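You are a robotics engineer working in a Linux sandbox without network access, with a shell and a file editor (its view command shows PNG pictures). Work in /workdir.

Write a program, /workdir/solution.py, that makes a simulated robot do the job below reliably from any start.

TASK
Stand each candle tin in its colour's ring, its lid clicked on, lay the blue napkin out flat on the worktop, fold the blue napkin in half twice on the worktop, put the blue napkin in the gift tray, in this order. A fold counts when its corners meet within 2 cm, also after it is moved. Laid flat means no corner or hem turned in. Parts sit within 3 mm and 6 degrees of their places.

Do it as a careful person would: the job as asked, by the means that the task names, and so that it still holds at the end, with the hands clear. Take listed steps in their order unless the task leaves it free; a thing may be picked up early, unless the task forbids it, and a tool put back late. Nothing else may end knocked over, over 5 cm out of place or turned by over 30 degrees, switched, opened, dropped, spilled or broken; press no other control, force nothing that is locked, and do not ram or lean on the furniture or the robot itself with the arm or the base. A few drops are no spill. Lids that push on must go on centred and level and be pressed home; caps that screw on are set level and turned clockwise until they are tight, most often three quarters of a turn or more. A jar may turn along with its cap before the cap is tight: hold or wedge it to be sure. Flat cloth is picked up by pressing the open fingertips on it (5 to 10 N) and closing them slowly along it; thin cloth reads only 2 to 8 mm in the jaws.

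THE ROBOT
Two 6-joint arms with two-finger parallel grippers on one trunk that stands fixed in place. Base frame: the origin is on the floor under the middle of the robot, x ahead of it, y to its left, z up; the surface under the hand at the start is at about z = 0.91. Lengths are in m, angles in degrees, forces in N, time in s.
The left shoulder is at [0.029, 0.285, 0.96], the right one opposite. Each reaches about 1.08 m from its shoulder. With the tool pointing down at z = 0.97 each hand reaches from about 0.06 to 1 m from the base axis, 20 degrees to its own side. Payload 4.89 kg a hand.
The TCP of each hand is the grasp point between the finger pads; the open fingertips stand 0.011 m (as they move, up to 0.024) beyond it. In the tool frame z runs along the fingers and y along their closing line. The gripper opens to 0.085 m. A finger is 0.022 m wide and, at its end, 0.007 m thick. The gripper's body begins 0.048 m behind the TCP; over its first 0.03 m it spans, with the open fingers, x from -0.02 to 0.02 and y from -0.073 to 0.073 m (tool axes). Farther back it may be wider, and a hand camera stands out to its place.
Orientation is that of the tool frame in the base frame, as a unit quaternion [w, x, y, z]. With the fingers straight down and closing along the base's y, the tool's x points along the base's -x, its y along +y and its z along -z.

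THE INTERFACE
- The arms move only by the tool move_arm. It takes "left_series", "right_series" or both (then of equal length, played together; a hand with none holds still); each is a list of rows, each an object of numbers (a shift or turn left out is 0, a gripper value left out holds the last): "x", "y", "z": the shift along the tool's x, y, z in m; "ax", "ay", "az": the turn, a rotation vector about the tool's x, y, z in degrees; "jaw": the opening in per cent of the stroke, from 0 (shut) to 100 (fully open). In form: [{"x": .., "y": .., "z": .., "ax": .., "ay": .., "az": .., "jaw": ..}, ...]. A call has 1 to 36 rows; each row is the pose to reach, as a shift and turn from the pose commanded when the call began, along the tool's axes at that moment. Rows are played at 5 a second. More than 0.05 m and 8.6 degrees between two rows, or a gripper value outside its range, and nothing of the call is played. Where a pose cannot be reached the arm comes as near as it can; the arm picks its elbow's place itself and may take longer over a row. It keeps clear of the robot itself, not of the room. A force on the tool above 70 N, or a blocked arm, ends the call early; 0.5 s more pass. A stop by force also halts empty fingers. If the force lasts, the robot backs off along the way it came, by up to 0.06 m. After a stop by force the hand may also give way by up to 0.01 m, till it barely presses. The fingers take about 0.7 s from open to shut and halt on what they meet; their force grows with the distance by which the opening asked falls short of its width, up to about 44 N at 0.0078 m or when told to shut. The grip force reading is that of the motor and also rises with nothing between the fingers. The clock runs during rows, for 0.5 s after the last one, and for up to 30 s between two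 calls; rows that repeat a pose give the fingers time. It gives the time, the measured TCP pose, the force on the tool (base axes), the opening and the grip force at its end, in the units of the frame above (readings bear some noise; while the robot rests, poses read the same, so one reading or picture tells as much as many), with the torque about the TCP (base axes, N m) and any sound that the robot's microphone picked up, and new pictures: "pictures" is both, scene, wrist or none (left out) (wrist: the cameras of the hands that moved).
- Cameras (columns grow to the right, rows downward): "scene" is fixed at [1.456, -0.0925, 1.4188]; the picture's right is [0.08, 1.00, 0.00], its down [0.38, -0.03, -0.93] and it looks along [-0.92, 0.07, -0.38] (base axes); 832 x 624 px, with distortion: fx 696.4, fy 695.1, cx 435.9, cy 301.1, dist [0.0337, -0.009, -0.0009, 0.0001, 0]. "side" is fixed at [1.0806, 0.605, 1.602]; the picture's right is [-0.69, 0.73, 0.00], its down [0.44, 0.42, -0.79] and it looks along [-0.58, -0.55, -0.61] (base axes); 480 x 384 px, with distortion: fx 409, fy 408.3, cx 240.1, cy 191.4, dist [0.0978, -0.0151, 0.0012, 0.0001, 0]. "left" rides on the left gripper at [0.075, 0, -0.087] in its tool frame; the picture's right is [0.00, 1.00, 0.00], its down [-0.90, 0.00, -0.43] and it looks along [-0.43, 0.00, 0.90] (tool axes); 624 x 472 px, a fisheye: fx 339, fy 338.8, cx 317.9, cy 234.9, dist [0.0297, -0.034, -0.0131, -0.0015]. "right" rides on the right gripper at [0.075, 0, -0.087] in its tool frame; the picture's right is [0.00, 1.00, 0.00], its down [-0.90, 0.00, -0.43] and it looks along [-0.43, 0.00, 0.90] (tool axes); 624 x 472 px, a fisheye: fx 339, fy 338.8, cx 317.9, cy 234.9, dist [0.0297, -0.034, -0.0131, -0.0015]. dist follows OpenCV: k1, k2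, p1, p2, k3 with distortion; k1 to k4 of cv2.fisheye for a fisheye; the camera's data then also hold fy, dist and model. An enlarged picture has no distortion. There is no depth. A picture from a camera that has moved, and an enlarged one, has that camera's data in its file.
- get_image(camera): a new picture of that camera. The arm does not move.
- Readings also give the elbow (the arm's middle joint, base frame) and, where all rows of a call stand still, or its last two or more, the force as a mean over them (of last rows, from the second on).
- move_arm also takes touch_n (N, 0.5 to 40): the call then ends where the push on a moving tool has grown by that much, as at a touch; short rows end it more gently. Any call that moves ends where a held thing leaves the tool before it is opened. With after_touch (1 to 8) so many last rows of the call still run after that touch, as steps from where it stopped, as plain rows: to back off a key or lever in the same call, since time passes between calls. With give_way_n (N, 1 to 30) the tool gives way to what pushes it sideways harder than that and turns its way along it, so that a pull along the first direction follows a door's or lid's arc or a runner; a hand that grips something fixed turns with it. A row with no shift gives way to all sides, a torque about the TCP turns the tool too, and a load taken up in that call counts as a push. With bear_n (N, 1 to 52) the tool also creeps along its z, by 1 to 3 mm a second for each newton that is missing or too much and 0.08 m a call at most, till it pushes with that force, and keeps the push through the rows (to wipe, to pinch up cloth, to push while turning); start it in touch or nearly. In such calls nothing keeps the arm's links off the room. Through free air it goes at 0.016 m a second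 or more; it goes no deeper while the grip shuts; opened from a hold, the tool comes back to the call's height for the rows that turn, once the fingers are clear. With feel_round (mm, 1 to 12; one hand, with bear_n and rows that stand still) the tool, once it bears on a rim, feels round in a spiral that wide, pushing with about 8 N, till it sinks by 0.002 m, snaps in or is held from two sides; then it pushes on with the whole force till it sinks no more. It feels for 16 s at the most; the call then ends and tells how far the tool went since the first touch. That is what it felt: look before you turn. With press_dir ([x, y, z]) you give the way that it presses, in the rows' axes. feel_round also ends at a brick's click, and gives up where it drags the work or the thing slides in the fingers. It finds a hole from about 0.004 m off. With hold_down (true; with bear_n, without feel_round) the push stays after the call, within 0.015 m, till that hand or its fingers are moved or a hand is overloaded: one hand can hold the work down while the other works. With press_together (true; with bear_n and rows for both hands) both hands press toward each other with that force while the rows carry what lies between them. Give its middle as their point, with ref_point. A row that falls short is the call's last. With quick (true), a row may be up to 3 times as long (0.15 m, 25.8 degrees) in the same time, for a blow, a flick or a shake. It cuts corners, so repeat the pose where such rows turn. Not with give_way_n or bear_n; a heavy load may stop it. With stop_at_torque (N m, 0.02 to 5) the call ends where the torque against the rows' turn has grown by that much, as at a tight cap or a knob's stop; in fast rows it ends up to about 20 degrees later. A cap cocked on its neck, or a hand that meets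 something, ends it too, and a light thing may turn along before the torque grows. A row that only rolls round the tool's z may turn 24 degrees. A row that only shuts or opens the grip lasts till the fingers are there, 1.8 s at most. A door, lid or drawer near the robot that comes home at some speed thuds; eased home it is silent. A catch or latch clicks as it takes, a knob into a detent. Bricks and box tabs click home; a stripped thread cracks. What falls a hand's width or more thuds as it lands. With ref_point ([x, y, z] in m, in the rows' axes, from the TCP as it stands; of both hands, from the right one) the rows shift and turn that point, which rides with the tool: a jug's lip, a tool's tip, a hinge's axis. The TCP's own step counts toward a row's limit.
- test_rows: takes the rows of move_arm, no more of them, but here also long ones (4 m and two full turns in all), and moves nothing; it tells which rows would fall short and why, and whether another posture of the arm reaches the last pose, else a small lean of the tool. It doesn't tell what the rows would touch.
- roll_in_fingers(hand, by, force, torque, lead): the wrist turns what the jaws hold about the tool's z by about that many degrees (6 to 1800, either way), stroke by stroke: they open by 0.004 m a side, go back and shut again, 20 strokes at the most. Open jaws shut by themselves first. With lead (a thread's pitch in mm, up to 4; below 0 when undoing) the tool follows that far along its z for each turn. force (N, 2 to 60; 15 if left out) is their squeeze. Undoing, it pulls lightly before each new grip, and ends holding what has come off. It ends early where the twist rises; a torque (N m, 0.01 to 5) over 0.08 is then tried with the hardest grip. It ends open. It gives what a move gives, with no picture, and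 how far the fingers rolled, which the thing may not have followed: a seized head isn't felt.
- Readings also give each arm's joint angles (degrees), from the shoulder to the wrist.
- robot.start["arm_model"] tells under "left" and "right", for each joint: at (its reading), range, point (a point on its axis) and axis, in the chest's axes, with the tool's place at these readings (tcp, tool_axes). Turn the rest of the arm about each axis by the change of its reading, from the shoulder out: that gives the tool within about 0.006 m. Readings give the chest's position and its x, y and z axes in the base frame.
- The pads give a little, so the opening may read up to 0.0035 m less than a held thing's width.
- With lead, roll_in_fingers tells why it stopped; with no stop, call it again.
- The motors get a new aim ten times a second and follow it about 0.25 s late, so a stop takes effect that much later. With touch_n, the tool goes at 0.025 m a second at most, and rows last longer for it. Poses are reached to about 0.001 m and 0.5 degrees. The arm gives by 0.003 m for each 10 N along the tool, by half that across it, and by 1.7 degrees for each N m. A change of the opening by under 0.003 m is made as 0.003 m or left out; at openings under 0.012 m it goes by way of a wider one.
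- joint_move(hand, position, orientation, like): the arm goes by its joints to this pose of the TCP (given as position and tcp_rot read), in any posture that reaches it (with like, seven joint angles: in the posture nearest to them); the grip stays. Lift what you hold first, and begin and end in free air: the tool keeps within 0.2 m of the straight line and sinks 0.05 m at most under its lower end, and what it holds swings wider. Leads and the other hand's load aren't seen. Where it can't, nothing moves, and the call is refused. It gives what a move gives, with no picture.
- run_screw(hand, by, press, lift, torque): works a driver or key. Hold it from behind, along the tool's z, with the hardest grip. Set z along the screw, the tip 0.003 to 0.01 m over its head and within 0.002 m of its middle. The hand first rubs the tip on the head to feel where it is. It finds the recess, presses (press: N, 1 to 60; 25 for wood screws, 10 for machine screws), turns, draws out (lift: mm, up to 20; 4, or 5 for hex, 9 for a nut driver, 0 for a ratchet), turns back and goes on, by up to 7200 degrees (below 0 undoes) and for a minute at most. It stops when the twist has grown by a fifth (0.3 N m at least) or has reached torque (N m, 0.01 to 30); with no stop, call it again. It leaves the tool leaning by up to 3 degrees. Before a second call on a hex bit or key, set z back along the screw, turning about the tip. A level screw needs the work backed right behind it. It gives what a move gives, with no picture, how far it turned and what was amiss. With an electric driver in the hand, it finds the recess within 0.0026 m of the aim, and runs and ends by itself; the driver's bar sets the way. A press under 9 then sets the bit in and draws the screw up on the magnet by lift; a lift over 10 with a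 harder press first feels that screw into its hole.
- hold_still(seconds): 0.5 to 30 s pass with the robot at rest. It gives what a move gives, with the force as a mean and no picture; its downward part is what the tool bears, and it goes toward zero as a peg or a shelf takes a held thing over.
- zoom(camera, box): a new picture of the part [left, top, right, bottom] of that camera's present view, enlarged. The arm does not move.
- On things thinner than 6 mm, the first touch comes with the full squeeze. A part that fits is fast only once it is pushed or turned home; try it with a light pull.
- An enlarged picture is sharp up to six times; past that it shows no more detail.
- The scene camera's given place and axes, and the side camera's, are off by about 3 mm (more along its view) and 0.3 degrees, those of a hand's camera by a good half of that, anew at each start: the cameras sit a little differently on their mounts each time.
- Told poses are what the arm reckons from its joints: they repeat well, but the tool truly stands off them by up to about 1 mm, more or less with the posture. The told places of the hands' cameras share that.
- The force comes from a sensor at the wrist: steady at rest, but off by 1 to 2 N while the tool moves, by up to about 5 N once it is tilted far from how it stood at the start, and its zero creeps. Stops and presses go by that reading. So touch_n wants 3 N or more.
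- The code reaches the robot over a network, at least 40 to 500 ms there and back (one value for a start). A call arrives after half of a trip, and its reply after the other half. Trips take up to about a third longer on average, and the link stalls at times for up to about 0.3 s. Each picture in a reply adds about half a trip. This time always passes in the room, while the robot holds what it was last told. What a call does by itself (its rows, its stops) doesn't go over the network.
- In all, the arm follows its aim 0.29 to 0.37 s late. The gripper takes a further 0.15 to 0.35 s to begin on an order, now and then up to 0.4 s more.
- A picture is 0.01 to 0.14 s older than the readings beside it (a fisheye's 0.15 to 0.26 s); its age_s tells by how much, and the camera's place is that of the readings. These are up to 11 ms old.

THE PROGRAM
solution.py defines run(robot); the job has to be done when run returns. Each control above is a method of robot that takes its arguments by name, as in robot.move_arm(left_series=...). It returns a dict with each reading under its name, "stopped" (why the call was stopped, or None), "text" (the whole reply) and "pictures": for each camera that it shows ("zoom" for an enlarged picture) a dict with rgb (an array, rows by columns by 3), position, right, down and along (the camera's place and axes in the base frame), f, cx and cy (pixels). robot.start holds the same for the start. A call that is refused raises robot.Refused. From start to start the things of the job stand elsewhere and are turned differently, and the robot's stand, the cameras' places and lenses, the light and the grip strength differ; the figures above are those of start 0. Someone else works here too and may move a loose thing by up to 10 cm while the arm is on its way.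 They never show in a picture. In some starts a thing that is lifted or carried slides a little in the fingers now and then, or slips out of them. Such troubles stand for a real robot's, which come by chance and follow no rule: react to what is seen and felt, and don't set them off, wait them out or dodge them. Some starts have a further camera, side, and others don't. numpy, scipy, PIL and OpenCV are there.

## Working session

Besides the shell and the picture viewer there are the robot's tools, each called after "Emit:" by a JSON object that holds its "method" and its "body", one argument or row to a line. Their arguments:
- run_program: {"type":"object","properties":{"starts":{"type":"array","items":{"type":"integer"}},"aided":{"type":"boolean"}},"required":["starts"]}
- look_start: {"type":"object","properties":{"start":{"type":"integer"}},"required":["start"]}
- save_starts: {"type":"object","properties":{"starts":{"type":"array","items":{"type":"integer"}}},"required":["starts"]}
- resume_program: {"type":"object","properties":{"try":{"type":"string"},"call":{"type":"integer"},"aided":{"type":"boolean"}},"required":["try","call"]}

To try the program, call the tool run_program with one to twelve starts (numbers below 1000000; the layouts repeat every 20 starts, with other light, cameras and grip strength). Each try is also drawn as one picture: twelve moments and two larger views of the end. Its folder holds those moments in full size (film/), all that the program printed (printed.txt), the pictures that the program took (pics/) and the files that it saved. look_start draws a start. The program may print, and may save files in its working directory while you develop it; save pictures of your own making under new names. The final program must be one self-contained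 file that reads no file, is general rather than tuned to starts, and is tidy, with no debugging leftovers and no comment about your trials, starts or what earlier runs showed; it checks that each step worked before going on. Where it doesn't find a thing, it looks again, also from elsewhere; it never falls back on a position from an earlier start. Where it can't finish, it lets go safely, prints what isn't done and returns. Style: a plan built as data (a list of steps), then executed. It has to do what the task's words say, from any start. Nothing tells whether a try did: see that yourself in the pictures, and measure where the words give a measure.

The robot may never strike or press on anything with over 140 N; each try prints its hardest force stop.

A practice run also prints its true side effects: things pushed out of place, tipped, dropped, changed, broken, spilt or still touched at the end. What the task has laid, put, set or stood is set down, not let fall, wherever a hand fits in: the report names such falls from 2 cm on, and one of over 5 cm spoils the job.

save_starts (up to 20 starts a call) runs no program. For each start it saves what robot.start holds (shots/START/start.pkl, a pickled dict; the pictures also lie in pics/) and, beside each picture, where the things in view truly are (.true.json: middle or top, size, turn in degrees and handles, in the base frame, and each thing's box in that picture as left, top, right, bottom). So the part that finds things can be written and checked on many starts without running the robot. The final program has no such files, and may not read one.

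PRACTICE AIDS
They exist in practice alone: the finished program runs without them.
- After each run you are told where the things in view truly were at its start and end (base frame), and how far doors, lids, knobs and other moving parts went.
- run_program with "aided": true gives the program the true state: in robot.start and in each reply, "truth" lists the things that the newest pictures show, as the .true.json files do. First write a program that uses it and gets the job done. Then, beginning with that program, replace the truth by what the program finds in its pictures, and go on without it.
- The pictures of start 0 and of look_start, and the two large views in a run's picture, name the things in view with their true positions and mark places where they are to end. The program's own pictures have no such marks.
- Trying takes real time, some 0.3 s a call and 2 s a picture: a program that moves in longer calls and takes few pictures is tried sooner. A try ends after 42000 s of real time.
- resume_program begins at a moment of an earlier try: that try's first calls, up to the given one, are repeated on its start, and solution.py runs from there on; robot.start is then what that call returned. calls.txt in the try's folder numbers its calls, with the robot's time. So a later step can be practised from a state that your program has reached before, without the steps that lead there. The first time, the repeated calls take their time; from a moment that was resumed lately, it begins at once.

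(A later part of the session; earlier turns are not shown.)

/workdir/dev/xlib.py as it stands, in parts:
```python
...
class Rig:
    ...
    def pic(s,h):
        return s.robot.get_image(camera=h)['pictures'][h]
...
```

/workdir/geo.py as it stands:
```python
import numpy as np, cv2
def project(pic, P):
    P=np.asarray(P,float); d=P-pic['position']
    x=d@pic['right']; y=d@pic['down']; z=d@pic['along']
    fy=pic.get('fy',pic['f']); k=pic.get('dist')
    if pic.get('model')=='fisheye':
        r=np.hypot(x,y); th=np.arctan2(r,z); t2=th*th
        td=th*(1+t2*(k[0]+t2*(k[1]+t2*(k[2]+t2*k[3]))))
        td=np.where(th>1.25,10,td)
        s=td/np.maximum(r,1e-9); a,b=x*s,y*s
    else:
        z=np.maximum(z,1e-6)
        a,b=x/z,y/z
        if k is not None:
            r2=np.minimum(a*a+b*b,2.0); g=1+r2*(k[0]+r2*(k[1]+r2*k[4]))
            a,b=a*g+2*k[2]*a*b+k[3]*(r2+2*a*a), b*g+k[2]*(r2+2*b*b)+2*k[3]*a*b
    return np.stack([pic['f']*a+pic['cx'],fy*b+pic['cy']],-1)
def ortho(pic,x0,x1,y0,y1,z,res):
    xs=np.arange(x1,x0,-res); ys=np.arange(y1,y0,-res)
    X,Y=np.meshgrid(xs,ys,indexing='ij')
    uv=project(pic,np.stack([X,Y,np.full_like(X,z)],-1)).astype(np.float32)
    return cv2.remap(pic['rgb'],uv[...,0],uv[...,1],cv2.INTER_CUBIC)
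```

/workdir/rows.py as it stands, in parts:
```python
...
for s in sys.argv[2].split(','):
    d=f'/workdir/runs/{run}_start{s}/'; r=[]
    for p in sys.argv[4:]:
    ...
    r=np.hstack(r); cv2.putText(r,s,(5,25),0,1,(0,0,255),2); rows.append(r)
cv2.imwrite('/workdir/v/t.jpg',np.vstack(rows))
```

```bash
cd /workdir && grep -v '^left_\|^right_' runs/008_start0/printed.txt | cut -c1-260 | head -70; grep -h "array" runs/008_*/printed.txt | cut -c1-150; grep -il click runs/008_*/calls.txt; sed -n 20,32p runs/008_start0/calls.txt | cut -c1-250
```

```text
8 items [0.605 0.44 ]
['candle tin', array([ 0.53 , -0.453]), 'teal'] [110. 201. 182.] 168.0
['candle tin', array([ 0.504, -0.334]), 'orange'] [255. 214. 200.] 16.0
['candle tin', array([ 0.674, -0.12 ]), 'orange'] [255. 206.  98.] 42.0
['candle tin', array([ 0.695, -0.254]), 'purple'] [190. 134. 204.] 288.0
   short left [ 0.0029 -0.0301  0.0007]
grip candle tin l 29.4 [0.6739, -0.1208, 0.9463] F [0.0, -0.3, 0.7] w 0.0495 36.3 
carried l 35.2 [0.5553, 0.4989, 1.0225] F [0.2, -0.2, -0.7] w 0.0495 35.9 
-- candle tin orange off [-0. -0.]
touch dz 0.0092 [-0.1, -0.5, -0.8] [0.07, -0.02, -0.01] [] , 1.0, -0.0001], [0.0001, 0.0001, 1.0]]
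stopped in row 6 (left hand): the force on the tool changed by as much as was asked; the commanded pose now lies on the row's line, as far along as the tool got
feel 57.6 [ 0.0029 -0.0029 -0.0011] None t: 57.6
result [ 0.003 -0.004] [0.915, 0.949] 0 tray [ 0.004 -0.001] t 63.4 185
grip candle tin r 74.0 [0.6957, -0.2536, 0.9458] F [-0.1, -0.4, 1.3] w 0.0493 43.3 
relay r 77.1 [0.6307, -0.1394, 0.9542] F [-0.1, 0.4, 0.1] w 0.0493 43.7 
   short left [-0.0001 -0.0079 -0.0036]
grip candle tin l 95.3 [0.6301, -0.1402, 0.9471] F [-0.1, 0.7, 0.8] w 0.0495 35.3 
carried l 100.9 [0.5559, 0.4257, 1.0203] F [0.0, -0.1, -0.8] w 0.0495 35.8 
-- candle tin purple off [ 0.0003 -0.0015]
touch dz 0.0112 [0.1, -0.2, 0.4] [-0.02, 0.01, 0.01] [] 
feel 110.3 [0.0016 0.0014 0.0019] stopped in row 3 (left hand): it sank and bears again, or is held from two sides; the commanded pose is now the measured one t: 110.3
result [0.002 0.   ] [0.915, 0.949] 0 tray [ 0.003 -0.001] t 115.8 305
grip candle tin r 125.0 [0.5034, -0.3343, 0.9467] F [0.0, 0.5, 0.0] w 0.04 0.0 
relay r 128.6 [0.6291, -0.1391, 0.9536] F [0.2, 0.1, 0.4] w 0.04 0.1 
   short left [ 0.0025 -0.005   0.0001]
MOVED [ 0.63 -0.14] {'name': 'candle tin', 'centre': [0.526, -0.244, 0.927], 'size': [0.05, 0.05, 0.034], 'yaw': 100.0, 'tilt': 0, 'foot_top_z': [0.91, 0.944]}
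grip candle tin l 146.6 [0.526, -0.2434, 0.9468] F [0.2, 0.0, 0.9] w 0.05 36.0 
carried l 153.1 [0.5577, 0.4998, 1.0196] F [-0.2, -0.8, -0.5] w 0.05 35.3 
-- candle tin orange off [ 0.0028 -0.0011]
touch dz 0.019 [0.0, -0.5, 2.7] [0.01, 0.06, 0.0] [] 
feel 174.7 [0.0028 0.0063 0.0193] None t: 174.7
result [ 0.004 -0.003] [0.915, 0.949] 0 tray [ 0.004 -0.002] t 180.3 472
grip candle tin r 189.9 [0.5286, -0.4533, 0.9469] F [0.3, 0.5, 1.3] w 0.0493 35.0 
relay r 194.6 [0.6283, -0.1392, 0.9529] F [0.2, -0.2, 0.2] w 0.0493 35.6 
   short left [ 0.0003 -0.0066  0.0007]
grip candle tin l 213.1 [0.6286, -0.1393, 0.9462] F [0.0, -0.2, 0.5] w 0.05 43.1 
carried l 218.9 [0.6514, 0.5001, 1.0204] F [0.0, 0.0, -0.9] w 0.05 43.7 
-- candle tin teal off [0.0033 0.0023]
touch dz 0.01 [-0.2, -0.3, 0.9] [0.03, -0.05, -0.01] [] 
feel 228.4 [-0.0015 -0.0025  0.0012] stopped in row 3 (left hand): it sank and bears again, or is held from two sides; the commanded pose is now the measured one t: 228.4
result [ 0.002 -0.   ] [0.915, 0.949] 0 tray [0.005 0.   ] t 233.9 606
grip tin lid l 246.3 [0.5279, -0.1819, 0.9321] F [-0.6, 0.3, 0.6] w 0.0548 44.1 
carried l 252.6 [0.5566, 0.4995, 1.0073] F [-0.6, -0.2, 0.0] w 0.0548 43.7 
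tin at [ 0.004 -0.001] [0.915, 0.949] 0
-- tin lid orange off [-0.  0.]
touch dz 0.0018 [-0.5, -0.1, 1.9] [0.01, -0.08, 0.0] [] 0.0], [0.0, 1.0, 0.0], [0.0, 0.0, 1.0]]
stopped in row 7 (left hand): the force on the tool changed by as much as was asked; the commanded pose now lies on the row's line, as far along as the tool got
bear20 259.1 [ 0.0004  0.0006 -0.0048] [-2.7, -0.5, 19.0] False
bear45 260.9 [ 0.0007  0.0008 -0.0233] [-1.7, -0.1, 25.4] False
feel 278.9 [-0.0005  0.0006 -0.0184] None t: 278.9
result [ 0.003 -0.002] [0.939, 0.951] 0 tray [ 0.002 -0.002] t 284.6 774
grip tin lid r 294.2 [0.6142, -0.2572, 0.9329] F [0.3, -0.1, 0.8] w 0.0545 43.9 
relay r 297.2 [0.5301, -0.2307, 0.9399] F [-0.5, -0.2, 1.6] w 0.0545 43.4 
   short left [-0.0058 -0.0168 -0.0007]
grip tin lid l 314.8 [0.5305, -0.2303, 0.9325] F [-0.1, -0.1, 1.3] w 0.0553 43.9 
carried l 320.9 [0.5531, 0.4252, 1.0075] F [-0.3, -0.2, -0.3] w 0.0553 44.1 
tin at [0.004 0.   ] [0.915, 0.949] 0
-- tin lid purple off [-0.0009  0.0005]
touch dz 0.011 [0.4, 0.2, 1.1] [-0.02, -0.04, 0.0] [] 
bear20 326.8 [-0.003   0.0006  0.0043] [-1.9, -0.7, 19.0] False
bear45 328.6 [-0.0022  0.0003 -0.0171] [-1.4, 0.3, 24.8] False
feel 346.6 [-0.0037 -0.0002 -0.0118] None t: 346.6
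result [ 0.001 -0.001] [0.94, 0.953] 0 tray [-0.001 -0.002] t 352.1 1010
grip tin lid r 361.1 [0.5823, -0.3779, 0.933] F [-0.5, 0.0, 1.2] w 0.0555 44.3 
relay r 364.3 [0.5289, -0.2297, 0.9398] F [0.1, -0.1, 0.6] w 0.0555 43.8 
   short left [ 0.0008 -0.0105 -0.0018]
grip tin lid l 382.2 [0.5296, -0.2294, 0.9323] F [-0.5, -0.3, 0.1] w 0.0545 43.1 
carried l 388.7 [0.5565, 0.4997, 1.0067] F [-0.2, -0.3, -0.2] w 0.0545 44.1 
tin at [ 0.002 -0.002] [0.915, 0.949] 0
-- tin lid orange off [-0.0018 -0.0009]
['candle tin', array([ 0.53 , -0.453]), 'teal'] [110. 201. 182.] 168.0
['candle tin', array([ 0.504, -0.334]), 'orange'] [255. 214. 200.] 16.0
['candle tin', array([ 0.674, -0.12 ]), 'orange'] [255. 206.  98.] 42.0
['candle tin', array([ 0.695, -0.254]), 'purple'] [190. 134. 204.] 288.0
['candle tin', array([ 0.574, -0.284]), 'teal'] [109. 188. 169.] 166.0
['candle tin', array([ 0.565, -0.378]), 'orange'] [251. 175. 162.] 8.0
['candle tin', array([ 0.541, -0.488]), 'orange'] [250. 164.  63.] 32.0
['candle tin', array([ 0.653, -0.337]), 'purple'] [157. 112. 171.] 286.0
['candle tin', array([ 0.478, -0.135]), 'teal'] [119. 165. 148.] 158.0
['candle tin', array([ 0.493, -0.224]), 'orange'] [220. 155. 143.] 10.0
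['candle tin', array([ 0.59 , -0.089]), 'orange'] [195. 117.  44.] 30.0
['candle tin', array([ 0.637, -0.246]), 'purple'] [130.  89. 134.] 294.0
['candle tin', array([ 0.617, -0.143]), 'teal'] [110. 179. 162.] 166.0
['candle tin', array([ 0.681, -0.27 ]), 'orange'] [233. 173. 163.] 8.0
['candle tin', array([ 0.87 , -0.085]), 'orange'] [48. 40. 29.] 34.0
['candle tin', array([ 0.775, -0.306]), 'purple'] [147. 100. 158.] 288.0
20 29.4 s move_arm
21 29.5 s get_image
22 29.8 s zoom
23 31.1 s move_arm
24 35.2 s move_arm
25 35.4 s get_image
26 35.7 s zoom
27 35.9 s get_image
28 36.2 s zoom
29 38.1 s move_arm
30 39.9 s move_arm
31 57.6 s move_arm
32 58.8 s move_arm
```

```bash
cd /workdir && ls runs/008_start0/*.pkl | xargs -n1 basename | tr '\n' ' '; cat > pk.py <<'EOF'
import sys,glob,pickle,cv2,numpy as np,re,os
# pk.py 'glob' key(pic|zoom) cols width
fs=sorted(sum([glob.glob('/workdir/runs/'+g) for g in sys.argv[1].split(',')],[])); key=sys.argv[2]; cols=int(sys.argv[3]); W=int(sys.argv[4]); ims=[]
for f in fs:
    o=pickle.load(open(f,'rb'))
    if key not in o: continue
    im=np.ascontiguousarray(o[key]['rgb'][:,:,::-1]); im=cv2.resize(im,(W,W*im.shape[0]//im.shape[1]),interpolation=cv2.INTER_AREA)
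    cv2.putText(im,f.split('_start')[1][:-4],(3,14),0,.45,(0,255,0),1); ims.append(im)
while len(ims)%cols: ims.append(ims[0]*0)
cv2.imwrite('/workdir/v/t.jpg',np.vstack([np.hstack(ims[r:r+cols]) for r in range(0,len(ims),cols)])); print(len(ims))
EOF
python3 pk.py '008_start0/p0[3-9]*.pkl,008_start0/p1[0-5]*.pkl,008_start0/p2[6-9]*.pkl,008_start0/p3[0-2]*.pkl' zoom 5 300
```

```text
p01_survey.pkl p02_survey.pkl p03_rings-90.pkl p04_rings0.pkl p05_rings90.pkl p06_look_tin.pkl p07_grip_tin.pkl p08_target_tin.pkl p09_held_tin.pkl p10_after_tin.pkl p11_look_tin.pkl p12_grip_tin.pkl p13_target_tin.pkl p14_held_tin.pkl p15_after_tin.pkl p16_look_tin.pkl p17_grip_tin.pkl p18_target_tin.pkl p19_held_tin.pkl p20_after_tin.pkl p21_look_tin.pkl p22_grip_tin.pkl p23_look_tin.pkl p24_grip_tin.pkl p25_target_tin.pkl p26_held_tin.pkl p27_after_tin.pkl p28_look_lid.pkl p29_grip_lid.pkl p30_target_lid.pkl p31_held_lid.pkl p32_after_lid.pkl p33_look_lid.pkl p34_grip_lid.pkl p35_target_lid.pkl p36_held_lid.pkl p37_after_lid.pkl p38_look_lid.pkl p39_grip_lid.pkl p40_target_lid.pkl p41_held_lid.pkl p42_after_lid.pkl p43_look_lid.pkl p44_grip_lid.pkl p45_look_lid.pkl p46_grip_lid.pkl p47_target_lid.pkl p48_held_lid.pkl p49_after_lid.pkl 20
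```

View /workdir/v/t.jpg

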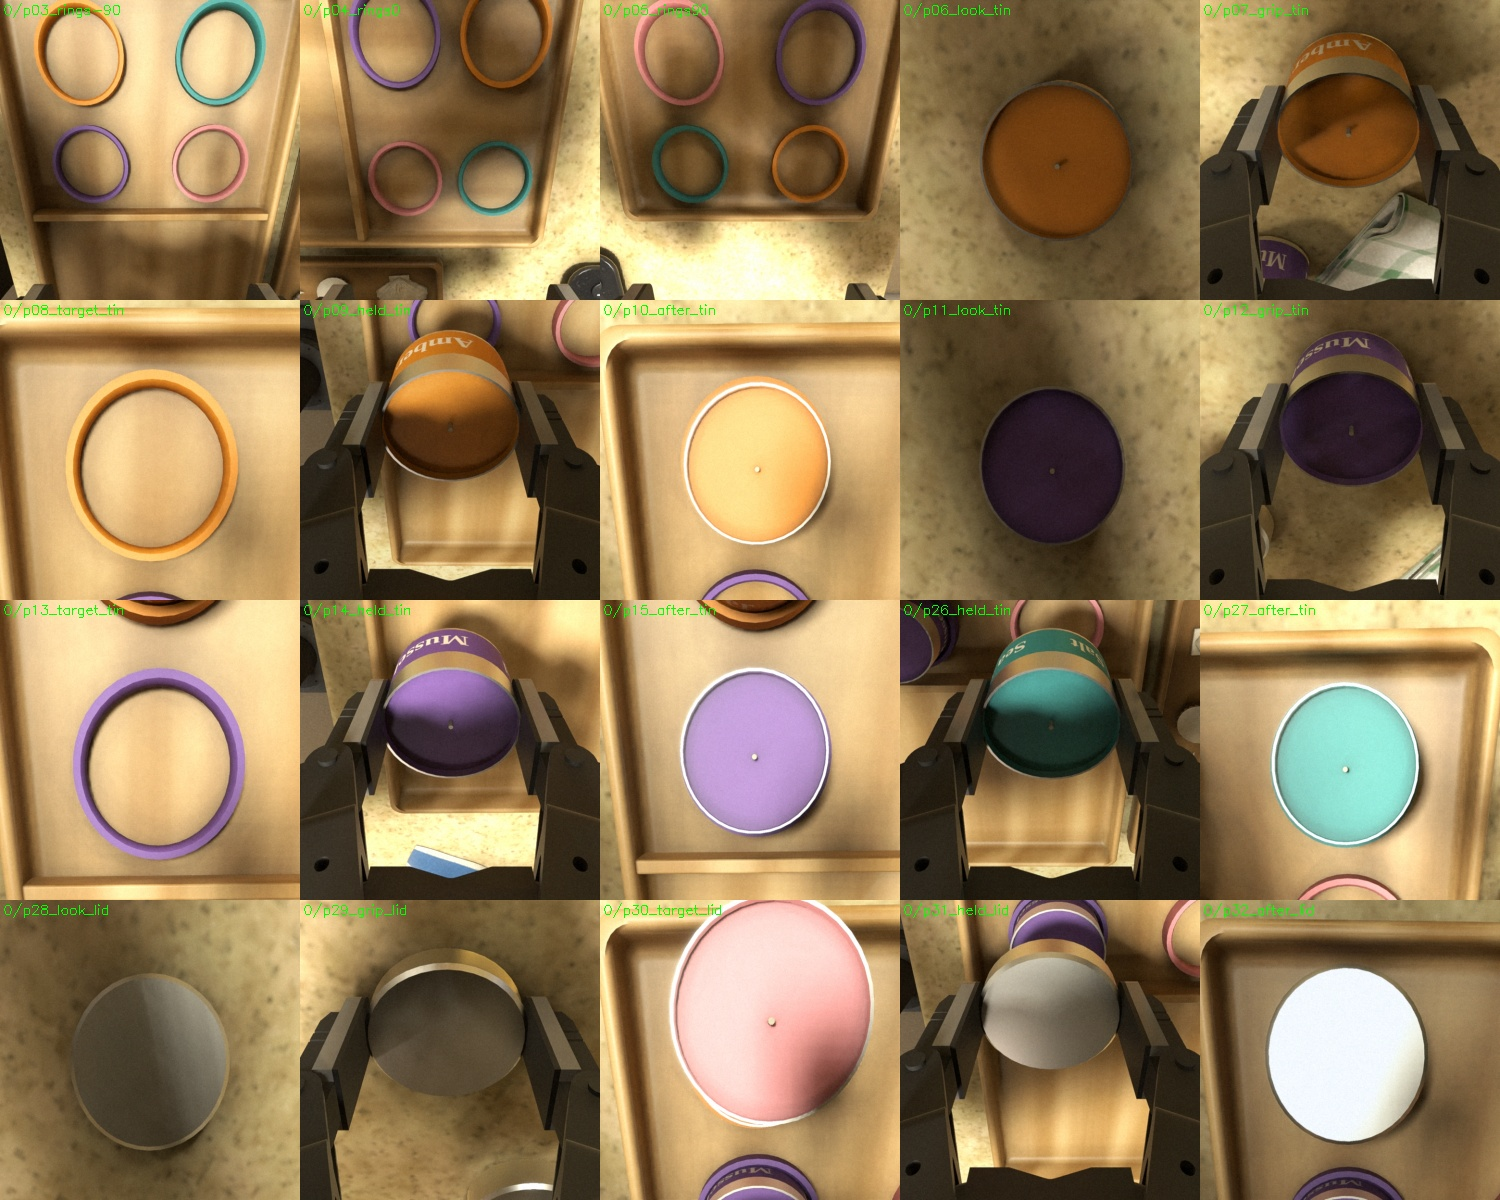

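```bash
cd /workdir && cat > dev/prof.py <<'EOF'
import sys,glob,pickle,cv2,numpy as np
sys.path.insert(0,'/workdir')
from geo import *
from scipy.optimize import minimize
def polar(pic,c,z,rs,n=180):
    a=np.arange(n)*2*np.pi/n
    P=np.stack([c[0]+np.outer(np.cos(a),rs),c[1]+np.outer(np.sin(a),rs),np.full((n,len(rs)),z)],-1)
    uv=project(pic,P).astype(np.float32)
    return cv2.remap(pic['rgb'],uv[...,0],uv[...,1],cv2.INTER_LINEAR).astype(np.float32)
rs=np.arange(0.020,0.034,0.0001)
def sharp(pic,c,z):
    p=np.log(polar(pic,c,z,rs)+20); g=np.linalg.norm(p[:,2:]-p[:,:-2],axis=2); m=np.sqrt(g).mean(0); return m
ims=[]
for pat,z in (('target_tin',.922),('look_tin',.944),('look_lid',.922),('after_lid',.951)):
  row=[]
  for s in (0,4,12,18):
    f=sorted(glob.glob(f'runs/008_start{s}/*{pat}.pkl'))[1]; o=pickle.load(open(f,'rb')); pic=o['zoom']; c0=np.array(o['at'][:2])
    G=[c0+[a,b] for a in np.arange(-.008,.0081,.001) for b in np.arange(-.008,.0081,.001)]
    c=max(G,key=lambda c:(sharp(pic,c,z)**4).sum())
    c=minimize(lambda c:-(sharp(pic,c/1000,z)**4).sum(),c*1000,method='Nelder-Mead',options=dict(initial_simplex=c*1000+[[0,0],[.5,0],[0,.5]],xatol=.02)).x/1000
    m=sharp(pic,c,z); pk=[i for i in range(2,len(m)-2) if m[i]==m[i-2:i+3].max() and m[i]>0.2]
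    print(pat,s,np.round((c-c0)*1000,1),[(round(rs[i+1]*1000,1),round(float(m[i]),2)) for i in pk])
    row.append(cv2.resize(polar(pic,c,z,rs)[:,:,::-1].astype(np.uint8),(280,180)))
  ims.append(np.hstack(row))
cv2.imwrite('v/t.jpg',np.vstack(ims))
EOF
python3 dev/prof.py 2>&1 | sed 's/np.float64//g'
```

```text
target_tin 0 [3.1 0.6] [((24.7), 0.35), ((25.3), 0.66), ((26.1), 0.37), ((26.9), 0.26), ((27.2), 0.26), ((27.8), 0.55), ((30.5), 0.48), ((31.3), 0.21)]
target_tin 4 [-4.1 -2.5] [((23.5), 0.32), ((24.3), 0.79), ((26.6), 0.52), ((29.1), 0.53)]
target_tin 12 [0.6 1.4] [((24.0), 0.32), ((24.8), 0.82), ((25.6), 0.36), ((26.6), 0.26), ((27.2), 0.66), ((29.8), 0.57)]
target_tin 18 [-0.6 -0.6] [((24.6), 0.33), ((25.5), 0.85), ((26.3), 0.37), ((27.3), 0.26), ((27.9), 0.63), ((30.6), 0.54), ((31.4), 0.21)]
look_tin 0 [-0.1  0.1] [((20.4), 0.26), ((21.1), 0.27), ((21.7), 0.27), ((22.4), 0.28), ((22.9), 0.28), ((24.6), 0.72), ((25.5), 0.47), ((26.6), 0.23), ((27.0), 0.23), ((27.6), 0.22), ((27.9), 0.22), ((28.3), 0.23), ((29.0), 0.22), ((29.4), 0.22), ((29.7), 0.22), ((30.1), 0.22), ((30.6), 0.21), ((30.9), 0.21), ((31.3), 0.21), ((32.0), 0.21), ((32.3), 0.21), ((32.6), 0.21), ((33.1), 0.2), ((33.4), 0.21)]
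look_tin 4 [-1.3 -4. ] [((21.8), 0.27), ((22.6), 0.24), ((23.5), 0.81), ((24.4), 0.43)]
look_tin 12 [-2.1 -0.4] [((22.7), 0.3), ((24.1), 1.05), ((25.0), 0.56)]
look_tin 18 [0.4 0.7] [((22.6), 0.26), ((23.2), 0.25), ((24.8), 0.91), ((25.7), 0.41)]
look_lid 0 [0.1 0.7] [((21.1), 0.21), ((21.7), 0.21), ((22.2), 0.21), ((22.8), 0.21), ((23.5), 0.21), ((24.0), 0.21), ((24.5), 0.2), ((25.4), 0.21), ((26.5), 0.52), ((27.9), 0.64), ((29.0), 0.23), ((29.3), 0.23), ((29.9), 0.22), ((30.2), 0.21), ((30.9), 0.22), ((31.4), 0.21), ((31.9), 0.22), ((32.4), 0.21), ((32.7), 0.21), ((33.2), 0.2), ((33.5), 0.21)]
look_lid 4 [-6.9 -7. ] []
look_lid 12 [ 1.3 -0.6] [((26.0), 0.74), ((27.4), 0.75)]
look_lid 18 [0.3 1. ] [((26.6), 0.41), ((28.1), 0.69), ((30.7), 0.21)]
after_lid 0 [-2.3  0.2] [((27.0), 0.93), ((28.2), 0.6)]
after_lid 4 [-3.8 -3.9] [((22.4), 0.27), ((23.2), 0.85), ((24.2), 0.84), ((25.7), 0.23)]
after_lid 12 [-0.5 -0.1] [((26.1), 1.13), ((27.3), 0.62)]
after_lid 18 [ 0.4 -1.2] [((26.9), 0.97), ((28.1), 0.61)]
```

View /workdir/v/t.jpg

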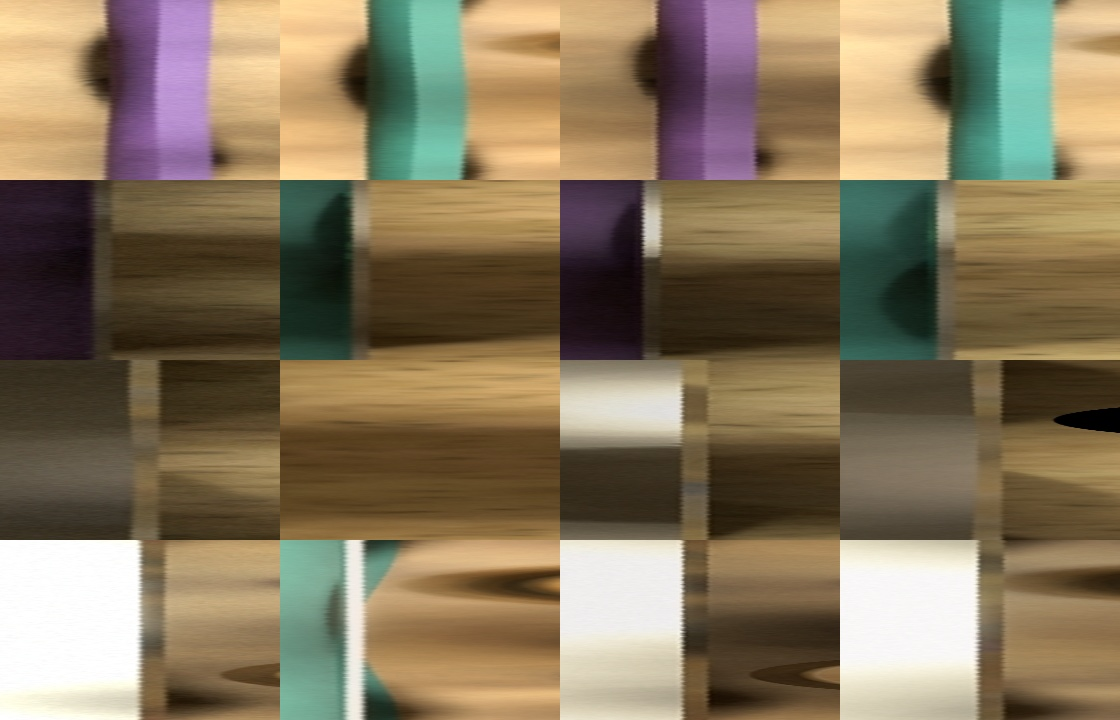

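```bash
cd /workdir && cat > dev/sv.py <<'EOF'
import sys,glob,pickle,cv2,numpy as np
sys.path.insert(0,'/workdir')
from geo import *
ims=[]
for s in (4,18):
    a=pickle.load(open(f'runs/008_start{s}/p01_survey.pkl','rb'))['pic']; b=pickle.load(open(f'runs/008_start{s}/p02_survey.pkl','rb'))['pic']
    ims.append(np.hstack([ortho(a,0.3,1.1,-0.2,0.85,.92,.0015),ortho(b,0.3,1.1,-0.85,0.2,.92,.0015)]))
cv2.imwrite('v/t.jpg',np.vstack(ims)[:,:,::-1])
o=pickle.load(open(glob.glob('runs/005_start0/survey.pkl')[0],'rb')); print(o.keys(), o['pictures'].keys()); print(o['text'][:1500])
EOF
python3 dev/sv.py
```

```text
dict_keys(['stopped', 'text', 't', 'left_position', 'left_tcp_rot', 'left_contact_force', 'left_moment', 'left_width', 'left_finger_force', 'left_joint angles', 'left_elbow', 'right_position', 'right_tcp_rot', 'right_contact_force', 'right_moment', 'right_width', 'right_finger_force', 'right_joint angles', 'right_elbow', "left joints allow a turn about the tool's z of", "right joints allow a turn about the tool's z of", 'chest position', 'chest axes', 'truth', 'pictures']) dict_keys(['right', 'left'])
t: 1.9
left_position: [0.5596, 0.3002, 1.2703]
left_tcp_rot: [0.0, 0.0, 1.0, -0.001]
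left_contact_force: [-0.2, 0.1, 0.0]
left_moment: [-0.01, -0.04, 0.0]
left_width: 0.0853
left_finger_force: 0.1
left_joint angles: [-1.7, 3.4, 0.0, 67.5, 70.9, 89.9, -1.7]
left_elbow: [0.0859, 0.414, 1.3841]
right_position: [0.5603, -0.3502, 1.2704]
right_tcp_rot: [0.001, -0.001, 1.0, 0.002]
right_contact_force: [-0.5, 0.0, 0.6]
right_moment: [0.0, -0.05, 0.0]
right_width: 0.0853
right_finger_force: 0.0
right_joint angles: [-7.5, 2.2, 0.0, 68.8, 71.1, 89.8, -7.6]
right_elbow: [0.0769, -0.4149, 1.385]
left joints allow a turn about the tool's z of: [170.0, -170.0]
right joints allow a turn about the tool's z of: [180.0, -160.0]
chest position: [-0.0001, 0.0002, 0.9601]
chest axes: [[1.0, 0.0, 0.0001], [0.0, 1.0, -0.0001], [-0.0001, 0.0001, 1.0]]
```

View /workdir/v/t.jpg

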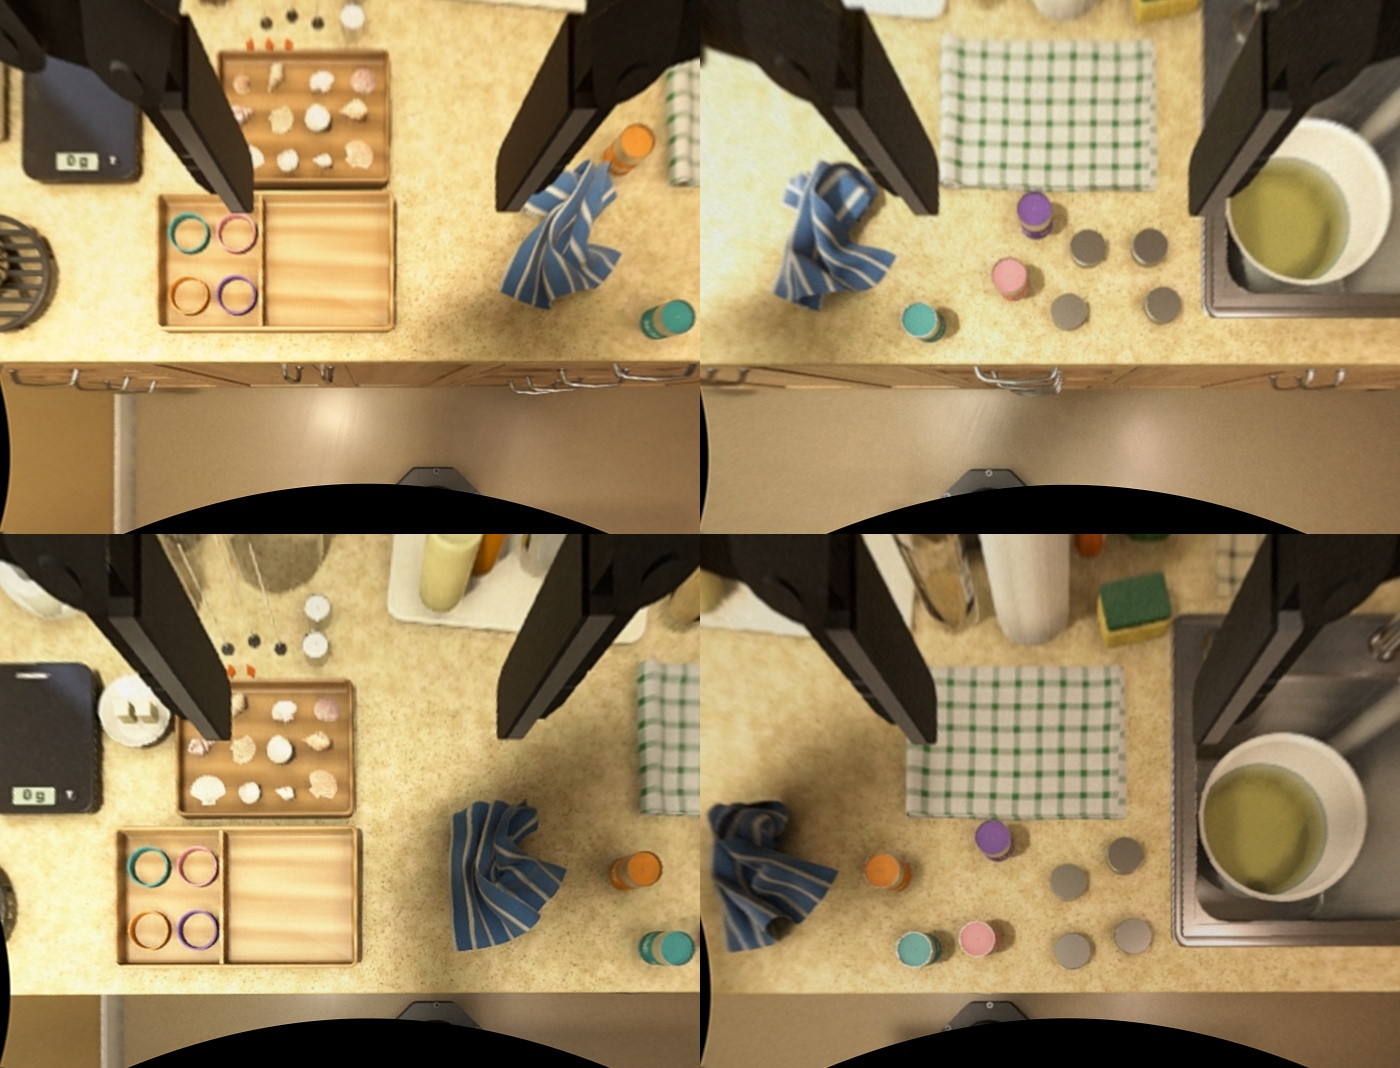

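```bash
cd /workdir
mkdir -p src && cat > src/a_head.py <<'EOF'
"""Pack the gift tray: tins into their rings, lids on, napkin flattened, folded twice and put in."""
import itertools
from collections import namedtuple

import cv2
import numpy as np
from scipy import ndimage, optimize
from scipy.spatial.transform import Rotation

TABLE = 0.91
HANDS = ('left', 'right')
SIDE = {'left': 1, 'right': -1}

# A round thing: its height, its outer radius, and its visible edges as (radius, depth under its top).
Shape = namedtuple('Shape', 'height radius edges')
TIN = Shape(0.034, 0.025, ((0.0241, 0.0), (0.0250, 0.0)))
LID = Shape(0.012, 0.028, ((0.0266, 0.0), (0.0280, 0.0013)))
RING = Shape(0.009, 0.030, ((0.0298, 0.0), (0.0272, 0.0), (0.0260, 0.009)))


class Trouble(Exception):
    """A step did not work out."""


def unit(v):
    v = np.asarray(v, float)
    return v / np.linalg.norm(v)


def apart(a, b):
    """Distance on the worktop."""
    return float(np.hypot(a[0] - b[0], a[1] - b[1]))


def at(xy, z):
    return np.array([xy[0], xy[1], z], float)


def turned(v, degrees):
    c, s = np.cos(np.radians(degrees)), np.sin(np.radians(degrees))
    return np.asarray(v, float) @ np.array([[c, s], [-s, c]])

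EOF
cat > src/b_see.py <<'EOF'

# ---------------------------------------------------------------- pictures

def project(pic, points):
    """Pixel coordinates of base-frame points."""
    d = np.asarray(points, float) - pic['position']
    x, y, z = d @ pic['right'], d @ pic['down'], d @ pic['along']
    if pic.get('model') == 'fisheye':
        k, r = pic['dist'], np.maximum(np.hypot(x, y), 1e-9)
        t = np.minimum(np.arctan2(r, z), 1.25)
        scale = t * (1 + k[0] * t ** 2 + k[1] * t ** 4 + k[2] * t ** 6 + k[3] * t ** 8) / r
    else:
        scale = 1 / np.maximum(z, 1e-6)
    return np.stack([pic['f'] * x * scale + pic['cx'], pic.get('fy', pic['f']) * y * scale + pic['cy']], -1)


def sample(pic, image, points):
    """Values of an image of this picture's size at a two-dimensional array of base-frame points."""
    uv = project(pic, points).astype(np.float32)
    return cv2.remap(image, uv[..., 0], uv[..., 1], cv2.INTER_LINEAR, borderMode=cv2.BORDER_REPLICATE)


class TopView:
    """A picture redrawn on a level plane; rows run along x and columns along y."""

    def __init__(self, pic, centre, half, z, step=0.001):
        self.step = step
        self.origin = np.asarray(centre[:2], float) - half
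        n = np.round(2 * np.broadcast_to(half, 2) / step).astype(int) + 1
        self.xy = self.origin + step * np.stack(np.mgrid[:n[0], :n[1]], -1)
        points = np.dstack([self.xy, np.full(n, z)])
        self.rgb = sample(pic, pic['rgb'], points).astype(np.float32)
        uv = project(pic, points)
        size = np.array(pic['rgb'].shape[1::-1])
        self.seen = np.all((uv > 1) & (uv < size - 2), -1)

    def pixel(self, xy):
        return (np.asarray(xy, float) - self.origin) / self.step

    def value(self, image, xy):
        return ndimage.map_coordinates(image, np.moveaxis(self.pixel(xy), -1, 0), order=1, mode='nearest')

    def roundness(self, radius):
        """For each pixel, how much of a circle of this radius about it lies along an edge (0 to 1)."""
        tone = cv2.GaussianBlur(np.log(self.rgb + 20), (0, 0), 0.001 / self.step)
        gx, gy = (g * (0.001 / self.step) for g in np.gradient(tone, axis=(0, 1)))
        xx, xy, yy = (gx * gx).sum(-1), (gx * gy).sum(-1), (gy * gy).sum(-1)
        weight = self.seen / (xx + yy + 0.025 ** 2)
        total = np.zeros(xx.shape, np.float32)
        angles = np.linspace(0, 2 * np.pi, 36, endpoint=False)
        for a in angles:
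            along = ((xx - yy) * np.cos(2 * a) + 2 * xy * np.sin(2 * a)) * weight
            shift = np.float32([[1, 0, -radius * np.sin(a) / self.step], [0, 1, -radius * np.cos(a) / self.step]])
            total += cv2.warpAffine(along.astype(np.float32), shift, total.shape[::-1])
        return total / len(angles)

    def colours(self, xy, inner, outer):
        r = np.linalg.norm(self.xy - xy[:2], axis=-1)
        return self.rgb[(r >= inner) & (r <= outer)]


def fit_circle(pic, guess, shape, reach=0.006, depth=0.008):
    """Middle of a round thing's top near the guess, its height from its size, and how well it fits (0 to 1)."""
    angles = np.linspace(0, 2 * np.pi, 72, endpoint=False)
    out = np.stack([np.cos(angles), np.sin(angles), 0 * angles], -1)
    rim = np.concatenate([out * r - [0, 0, drop] for r, drop in shape.edges])
    out = np.tile(out, (len(shape.edges), 1))
    ray = (guess - pic['position']) / (guess - pic['position'])[2]
    axes = np.array([[1, 0, 0], [0, 1, 0], ray])
    pixels = pic['f'] / np.linalg.norm(guess - pic['position'])
    tone = np.log(pic['rgb'].astype(np.float32) + 20)

    def scorer(width):
        soft = cv2.GaussianBlur(tone, (0, 0), max(0.7 * width * pixels, 0.5))

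        def score(shifts):
            points = (guess + np.atleast_2d(shifts) @ axes)[:, None] + rim
            jump = np.linalg.norm(sample(pic, soft, points + out * width) - sample(pic, soft, points - out * width), axis=-1)
            return (jump / (jump + 0.15)).mean(-1)
        return score

    def grid(side, high, step):
        xy, z = np.arange(-side, side + 1e-9, step), np.arange(-high, high + 1e-9, 3 * step)
        return np.array(list(itertools.product(xy, xy, z)))

    shifts = grid(reach, depth, 0.0007)
    best = shifts[np.argmax(scorer(0.0007)(shifts))]
    fine = scorer(0.00025)
    shifts = best + grid(0.001, 0.0075, 0.00025)
    best = shifts[np.argmax(fine(shifts))]
    simplex = best + np.vstack([np.zeros(3), np.diag([0.0002, 0.0002, 0.0006])])
    found = optimize.minimize(lambda s: -fine(s)[0], best, method='Nelder-Mead',
                              options=dict(initial_simplex=simplex, xatol=2e-5, fatol=1e-4))
    around = fine(found.x + 0.0035 * out[:72:6])
    return guess + found.x @ axes, float(1 - np.median(around) / max(-found.fun, 1e-6))

EOF
cat > dev/t_fit.py <<'EOF'
import sys,glob,pickle,time
exec(open('/workdir/src/a_head.py').read()+open('/workdir/src/b_see.py').read())
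np.set_printoptions(precision=1,suppress=True,linewidth=200)
for s in (0,4,12,18):
    fs=sorted(glob.glob(f'/workdir/runs/008_start{s}/p*.pkl')); prev=None
    for f in fs:
        o=pickle.load(open(f,'rb')); n=f.split('/')[-1][4:-4]
        if o['hand']!='left' or 'zoom' not in o or 'rings' in n or 'after' in n or n=='target_lid': continue
        R=Rotation.from_quat(o['rot']); sh=TIN if n.endswith('tin') else LID; g=np.array(o['at'],float)
        if n=='target_tin': sh=RING; g[2]=.9235
        if n.startswith('held'): g=o['tcp']+[0,0,-.002 if sh is TIN else -.010]
        t=time.time(); p,q=fit_circle(o['zoom'],g,sh); t=time.time()-t
        if n.startswith('look'): print('\n',s,n,R.inv().apply(p-g)*1000,round(q,2),end=' '); prev=p
        elif n.startswith('grip'): print('| grip-look',R.inv().apply(p-prev)*1000,round(q,2),end=' '); ih=R.inv().apply(p-o['tcp']); print('inhand',ih*1000,end=' ')
        elif n.startswith('held'): print('| held-grip',(R.inv().apply(p-o['tcp'])-ih)*1000,round(q,2),end=' ')
        else: print('| ring z',round((p-g)[2]*-1000,1),round(q,2),end=' ')
print(t)
EOF
python3 dev/t_fit.py
```

```text
 0 look_tin [ 0.7  0.1 -3.6] 0.51 | grip-look [ 0.4 -0.6 -0.6] 0.48 inhand [ 1.8 -0.  -1.9] | ring z -2.8 0.5 | held-grip [-0.9 -0.   0.1] 0.47 
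 0 look_tin [ 0.3  0.  -3.6] 0.54 | grip-look [ 0.4 -0.3 -0.7] 0.48 inhand [ 1.  -0.2 -1.1] | ring z -2.6 0.51 | held-grip [-0.2  0.1  0.2] 0.46 
 0 look_tin [ 3.3 -3.5 -9.1] 0.15 | grip-look [ -39.8 -138.5    5.3] 0.49 inhand [ 0.5 -0.  -1.4] | ring z -9.3 0.25 | held-grip [ 0.1 -0.2  0.3] 0.47 
 0 look_tin [ 3.  -0.8 -3.9] 0.55 | grip-look [-0.4 -0.  -0.2] 0.47 inhand [ 1.4  0.  -1.9] | ring z -2.4 0.51 | held-grip [-0.   0.   0.1] 0.47 
 0 look_lid [ 1.4 -0.  -0.2] 0.6 | grip-look [-1.4 -1.  -2.3] 0.59 inhand [-0.7 -0.1  7.6] | held-grip [-0.9  0.   0. ] 0.6 
 0 look_lid [ 0.5  0.3 -0.1] 0.62 | grip-look [-0.9 -0.3 -2.5] 0.59 inhand [ 0.1 -0.3  7.9] | held-grip [-0.2  0.2 -0.1] 0.61 
 0 look_lid [ 1.5 -1.4 -0.4] 0.62 | grip-look [-1.5  1.1 -2.1] 0.59 inhand [-0.7 -0.2  7.9] | held-grip [ 0.2 -0.2 -0.9] 0.59 
 0 look_lid [ 1.3  0.3 -0.2] 0.62 | grip-look [-1.2  0.2 -2.3] 0.59 inhand [ 0.2 -0.3  7.6] | held-grip [ 0.   0.5 -0.4] 0.59 
 4 look_tin [-6.1 -2.   3. ] 0.61 | grip-look [ 0.9  0.6 -0.9] 0.45 inhand [-0.7 -2.1  2.2] | ring z 5.6 0.53 | held-grip [-0.1 -0.1  0.4] 0.49 
 4 look_tin [-2.8 -3.2  4.2] 0.6 | grip-look [-0.5  0.5  0.3] 0.54 inhand [-3.3 -2.5  6.4] | ring z 5.7 0.53 | held-grip [-0.1 -0.2  0.4] 0.52 
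 4 look_tin [-4.4 -2.   4.3] 0.56 | grip-look [-0.6  1.   0.3] 0.46 inhand [-3.6 -2.8  8.3] | ring z -12.8 0.34 | held-grip [-0.4  0.1  0.4] 0.51 
 4 look_tin [-3.  -3.8  4.3] 0.59 | grip-look [-0.5  0.2  0.3] 0.52 inhand [-4.4 -2.9  6.9] | ring z 5.4 0.52 | held-grip [-0.  -0.4  0.2] 0.5 
 4 look_lid [-4.8 -1.1  7.9] 0.64 | grip-look [-2.  -0.3 -1.5] 0.68 inhand [-6.5 -2.9 16.9] | held-grip [ 0.1  0.1 -5. ] 0.64 
 4 look_lid [-3.   0.3  0.6] 0.17 | grip-look [-271.7  -29.9   10.8] 0.7 inhand [-199.9  -29.7  114.6] | held-grip [ 205.8   27.9 -116. ] 0.16 
 4 look_lid [-3.2 -2.5  7.7] 0.65 | grip-look [-2.   1.  -1.5] 0.67 inhand [-4.9 -2.8 15.8] | held-grip [-0.2 -0.2 -0.3] 0.64 
 4 look_lid [-3.2 -3.5  8. ] 0.65 | grip-look [-1.9  1.3 -1.6] 0.68 inhand [-3.4 -2.6 17.6] | held-grip [ 0.2 -0.4 -0.6] 0.68 
 12 look_tin [0.  0.  0.3] 0.6 | grip-look [ 0.3 -1.3 -0.1] 0.51 inhand [-0.1 -0.3  1.9] | ring z 1.6 0.54 | held-grip [-0.1 -0.4 -0.2] 0.53 
 12 look_tin [ 0.7 -2.   0.2] 0.6 | grip-look [-0.3 -1.1  0. ] 0.53 inhand [ 0.6 -0.6  3.6] | ring z 1.6 0.54 | held-grip [-0.2 -0.   0.1] 0.5 
 12 look_tin [ 0.4 -0.9  0.1] 0.58 | grip-look [-4.2 -0.1  7.4] 0.4 inhand [-4.7 -0.8  9.1] | ring z 1.5 0.53 | held-grip [ 4.2 -0.1 -6.8] 0.51 
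 12 look_tin [ 1.  -1.7  0. ] 0.59 | grip-look [-0.5 -1.5  0.3] 0.52 inhand [-1.5 -0.5  2.3] | ring z -12.2 0.31 | held-grip [0.6 0.1 0.1] 0.53 
 12 look_lid [-0.3 -1.7  3.7] 0.69 | grip-look [-2.1 -2.1 -1.8] 0.66 inhand [-1.5 -0.4 10.3] | held-grip [-0.3 -0.1  0.4] 0.62 
 12 look_lid [-1.2  0.8  3.7] 0.7 | grip-look [-1.6 -0.  -1.8] 0.66 inhand [ 0.7 -0.6 10. ] | held-grip [-0.2  0.1 -0.2] 0.65 
 12 look_lid [ 2.1 -2.2  3.5] 0.69 | grip-look [-1.7  0.1 -1.7] 0.66 inhand [-0.3 -0.7 10.7] | held-grip [ 0.2  0.2 -0.2] 0.65 
 12 look_lid [0.2 0.6 3.6] 0.69 | grip-look [-2.  -1.4 -1.9] 0.67 inhand [-1.3 -0.7 12. ] | held-grip [ 0.  -0.1  0.1] 0.64 
 18 look_tin [-0.1  0.9 -4.5] 0.53 | grip-look [ 0.2 -0.9 -0.2] 0.52 inhand [-0.3  0.8 -2.7] | ring z -3.4 0.53 | held-grip [-0.5  0.2 -0.2] 0.52 
 18 look_tin [ 0.4  0.8 -4.8] 0.54 | grip-look [-0.1 -0.4 -0.3] 0.53 inhand [ 0.1  0.8 -3.1] | ring z -3.4 0.53 | held-grip [-0.   0.1 -0. ] 0.53 
 18 look_tin [ 0.3  1.2 -4.9] 0.57 | grip-look [ 0.1 -0.1  0.1] 0.55 inhand [ 0.2  0.8 -2.7] | ring z -3.6 0.28 | held-grip [-0.3  0.1  0.1] 0.53 
 18 look_tin [-0.8  0.6 -4.6] 0.56 | grip-look [-0.6 -0.3 -0.5] 0.52 inhand [-0.   1.1 -2.5] | ring z -3.2 0.54 | held-grip [ 3.3  0.4 -4.4] 0.37 
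 18 look_lid [ 1.5 -0.1 -0.9] 0.66 | grip-look [-1.8  0.8 -2.7] 0.67 inhand [-2.1  1.3  7.6] | held-grip [-0.3 -0.8 -2.3] 0.52 
 18 look_lid [ 0.6  0.6 -1.3] 0.68 | grip-look [-2.   0.7 -2. ] 0.68 inhand [-2.1  1.1  6.6] | held-grip [-0.4 -0.7 -1.8] 0.55 
 18 look_lid [ 1.5  0.8 -0.8] 0.69 | grip-look [-2.1  1.2 -2.7] 0.67 inhand [-2.4  0.9  6.7] | held-grip [-1.1 -1.  -1.4] 0.53 
 18 look_lid [ 0.3  1.3 -1.1] 0.65 | grip-look [-2.5 -0.  -2.4] 0.66 inhand [-1.   1.   6.9] | held-grip [-1.8 -0.1  0.2] 0.65 0.1618187427520752
```

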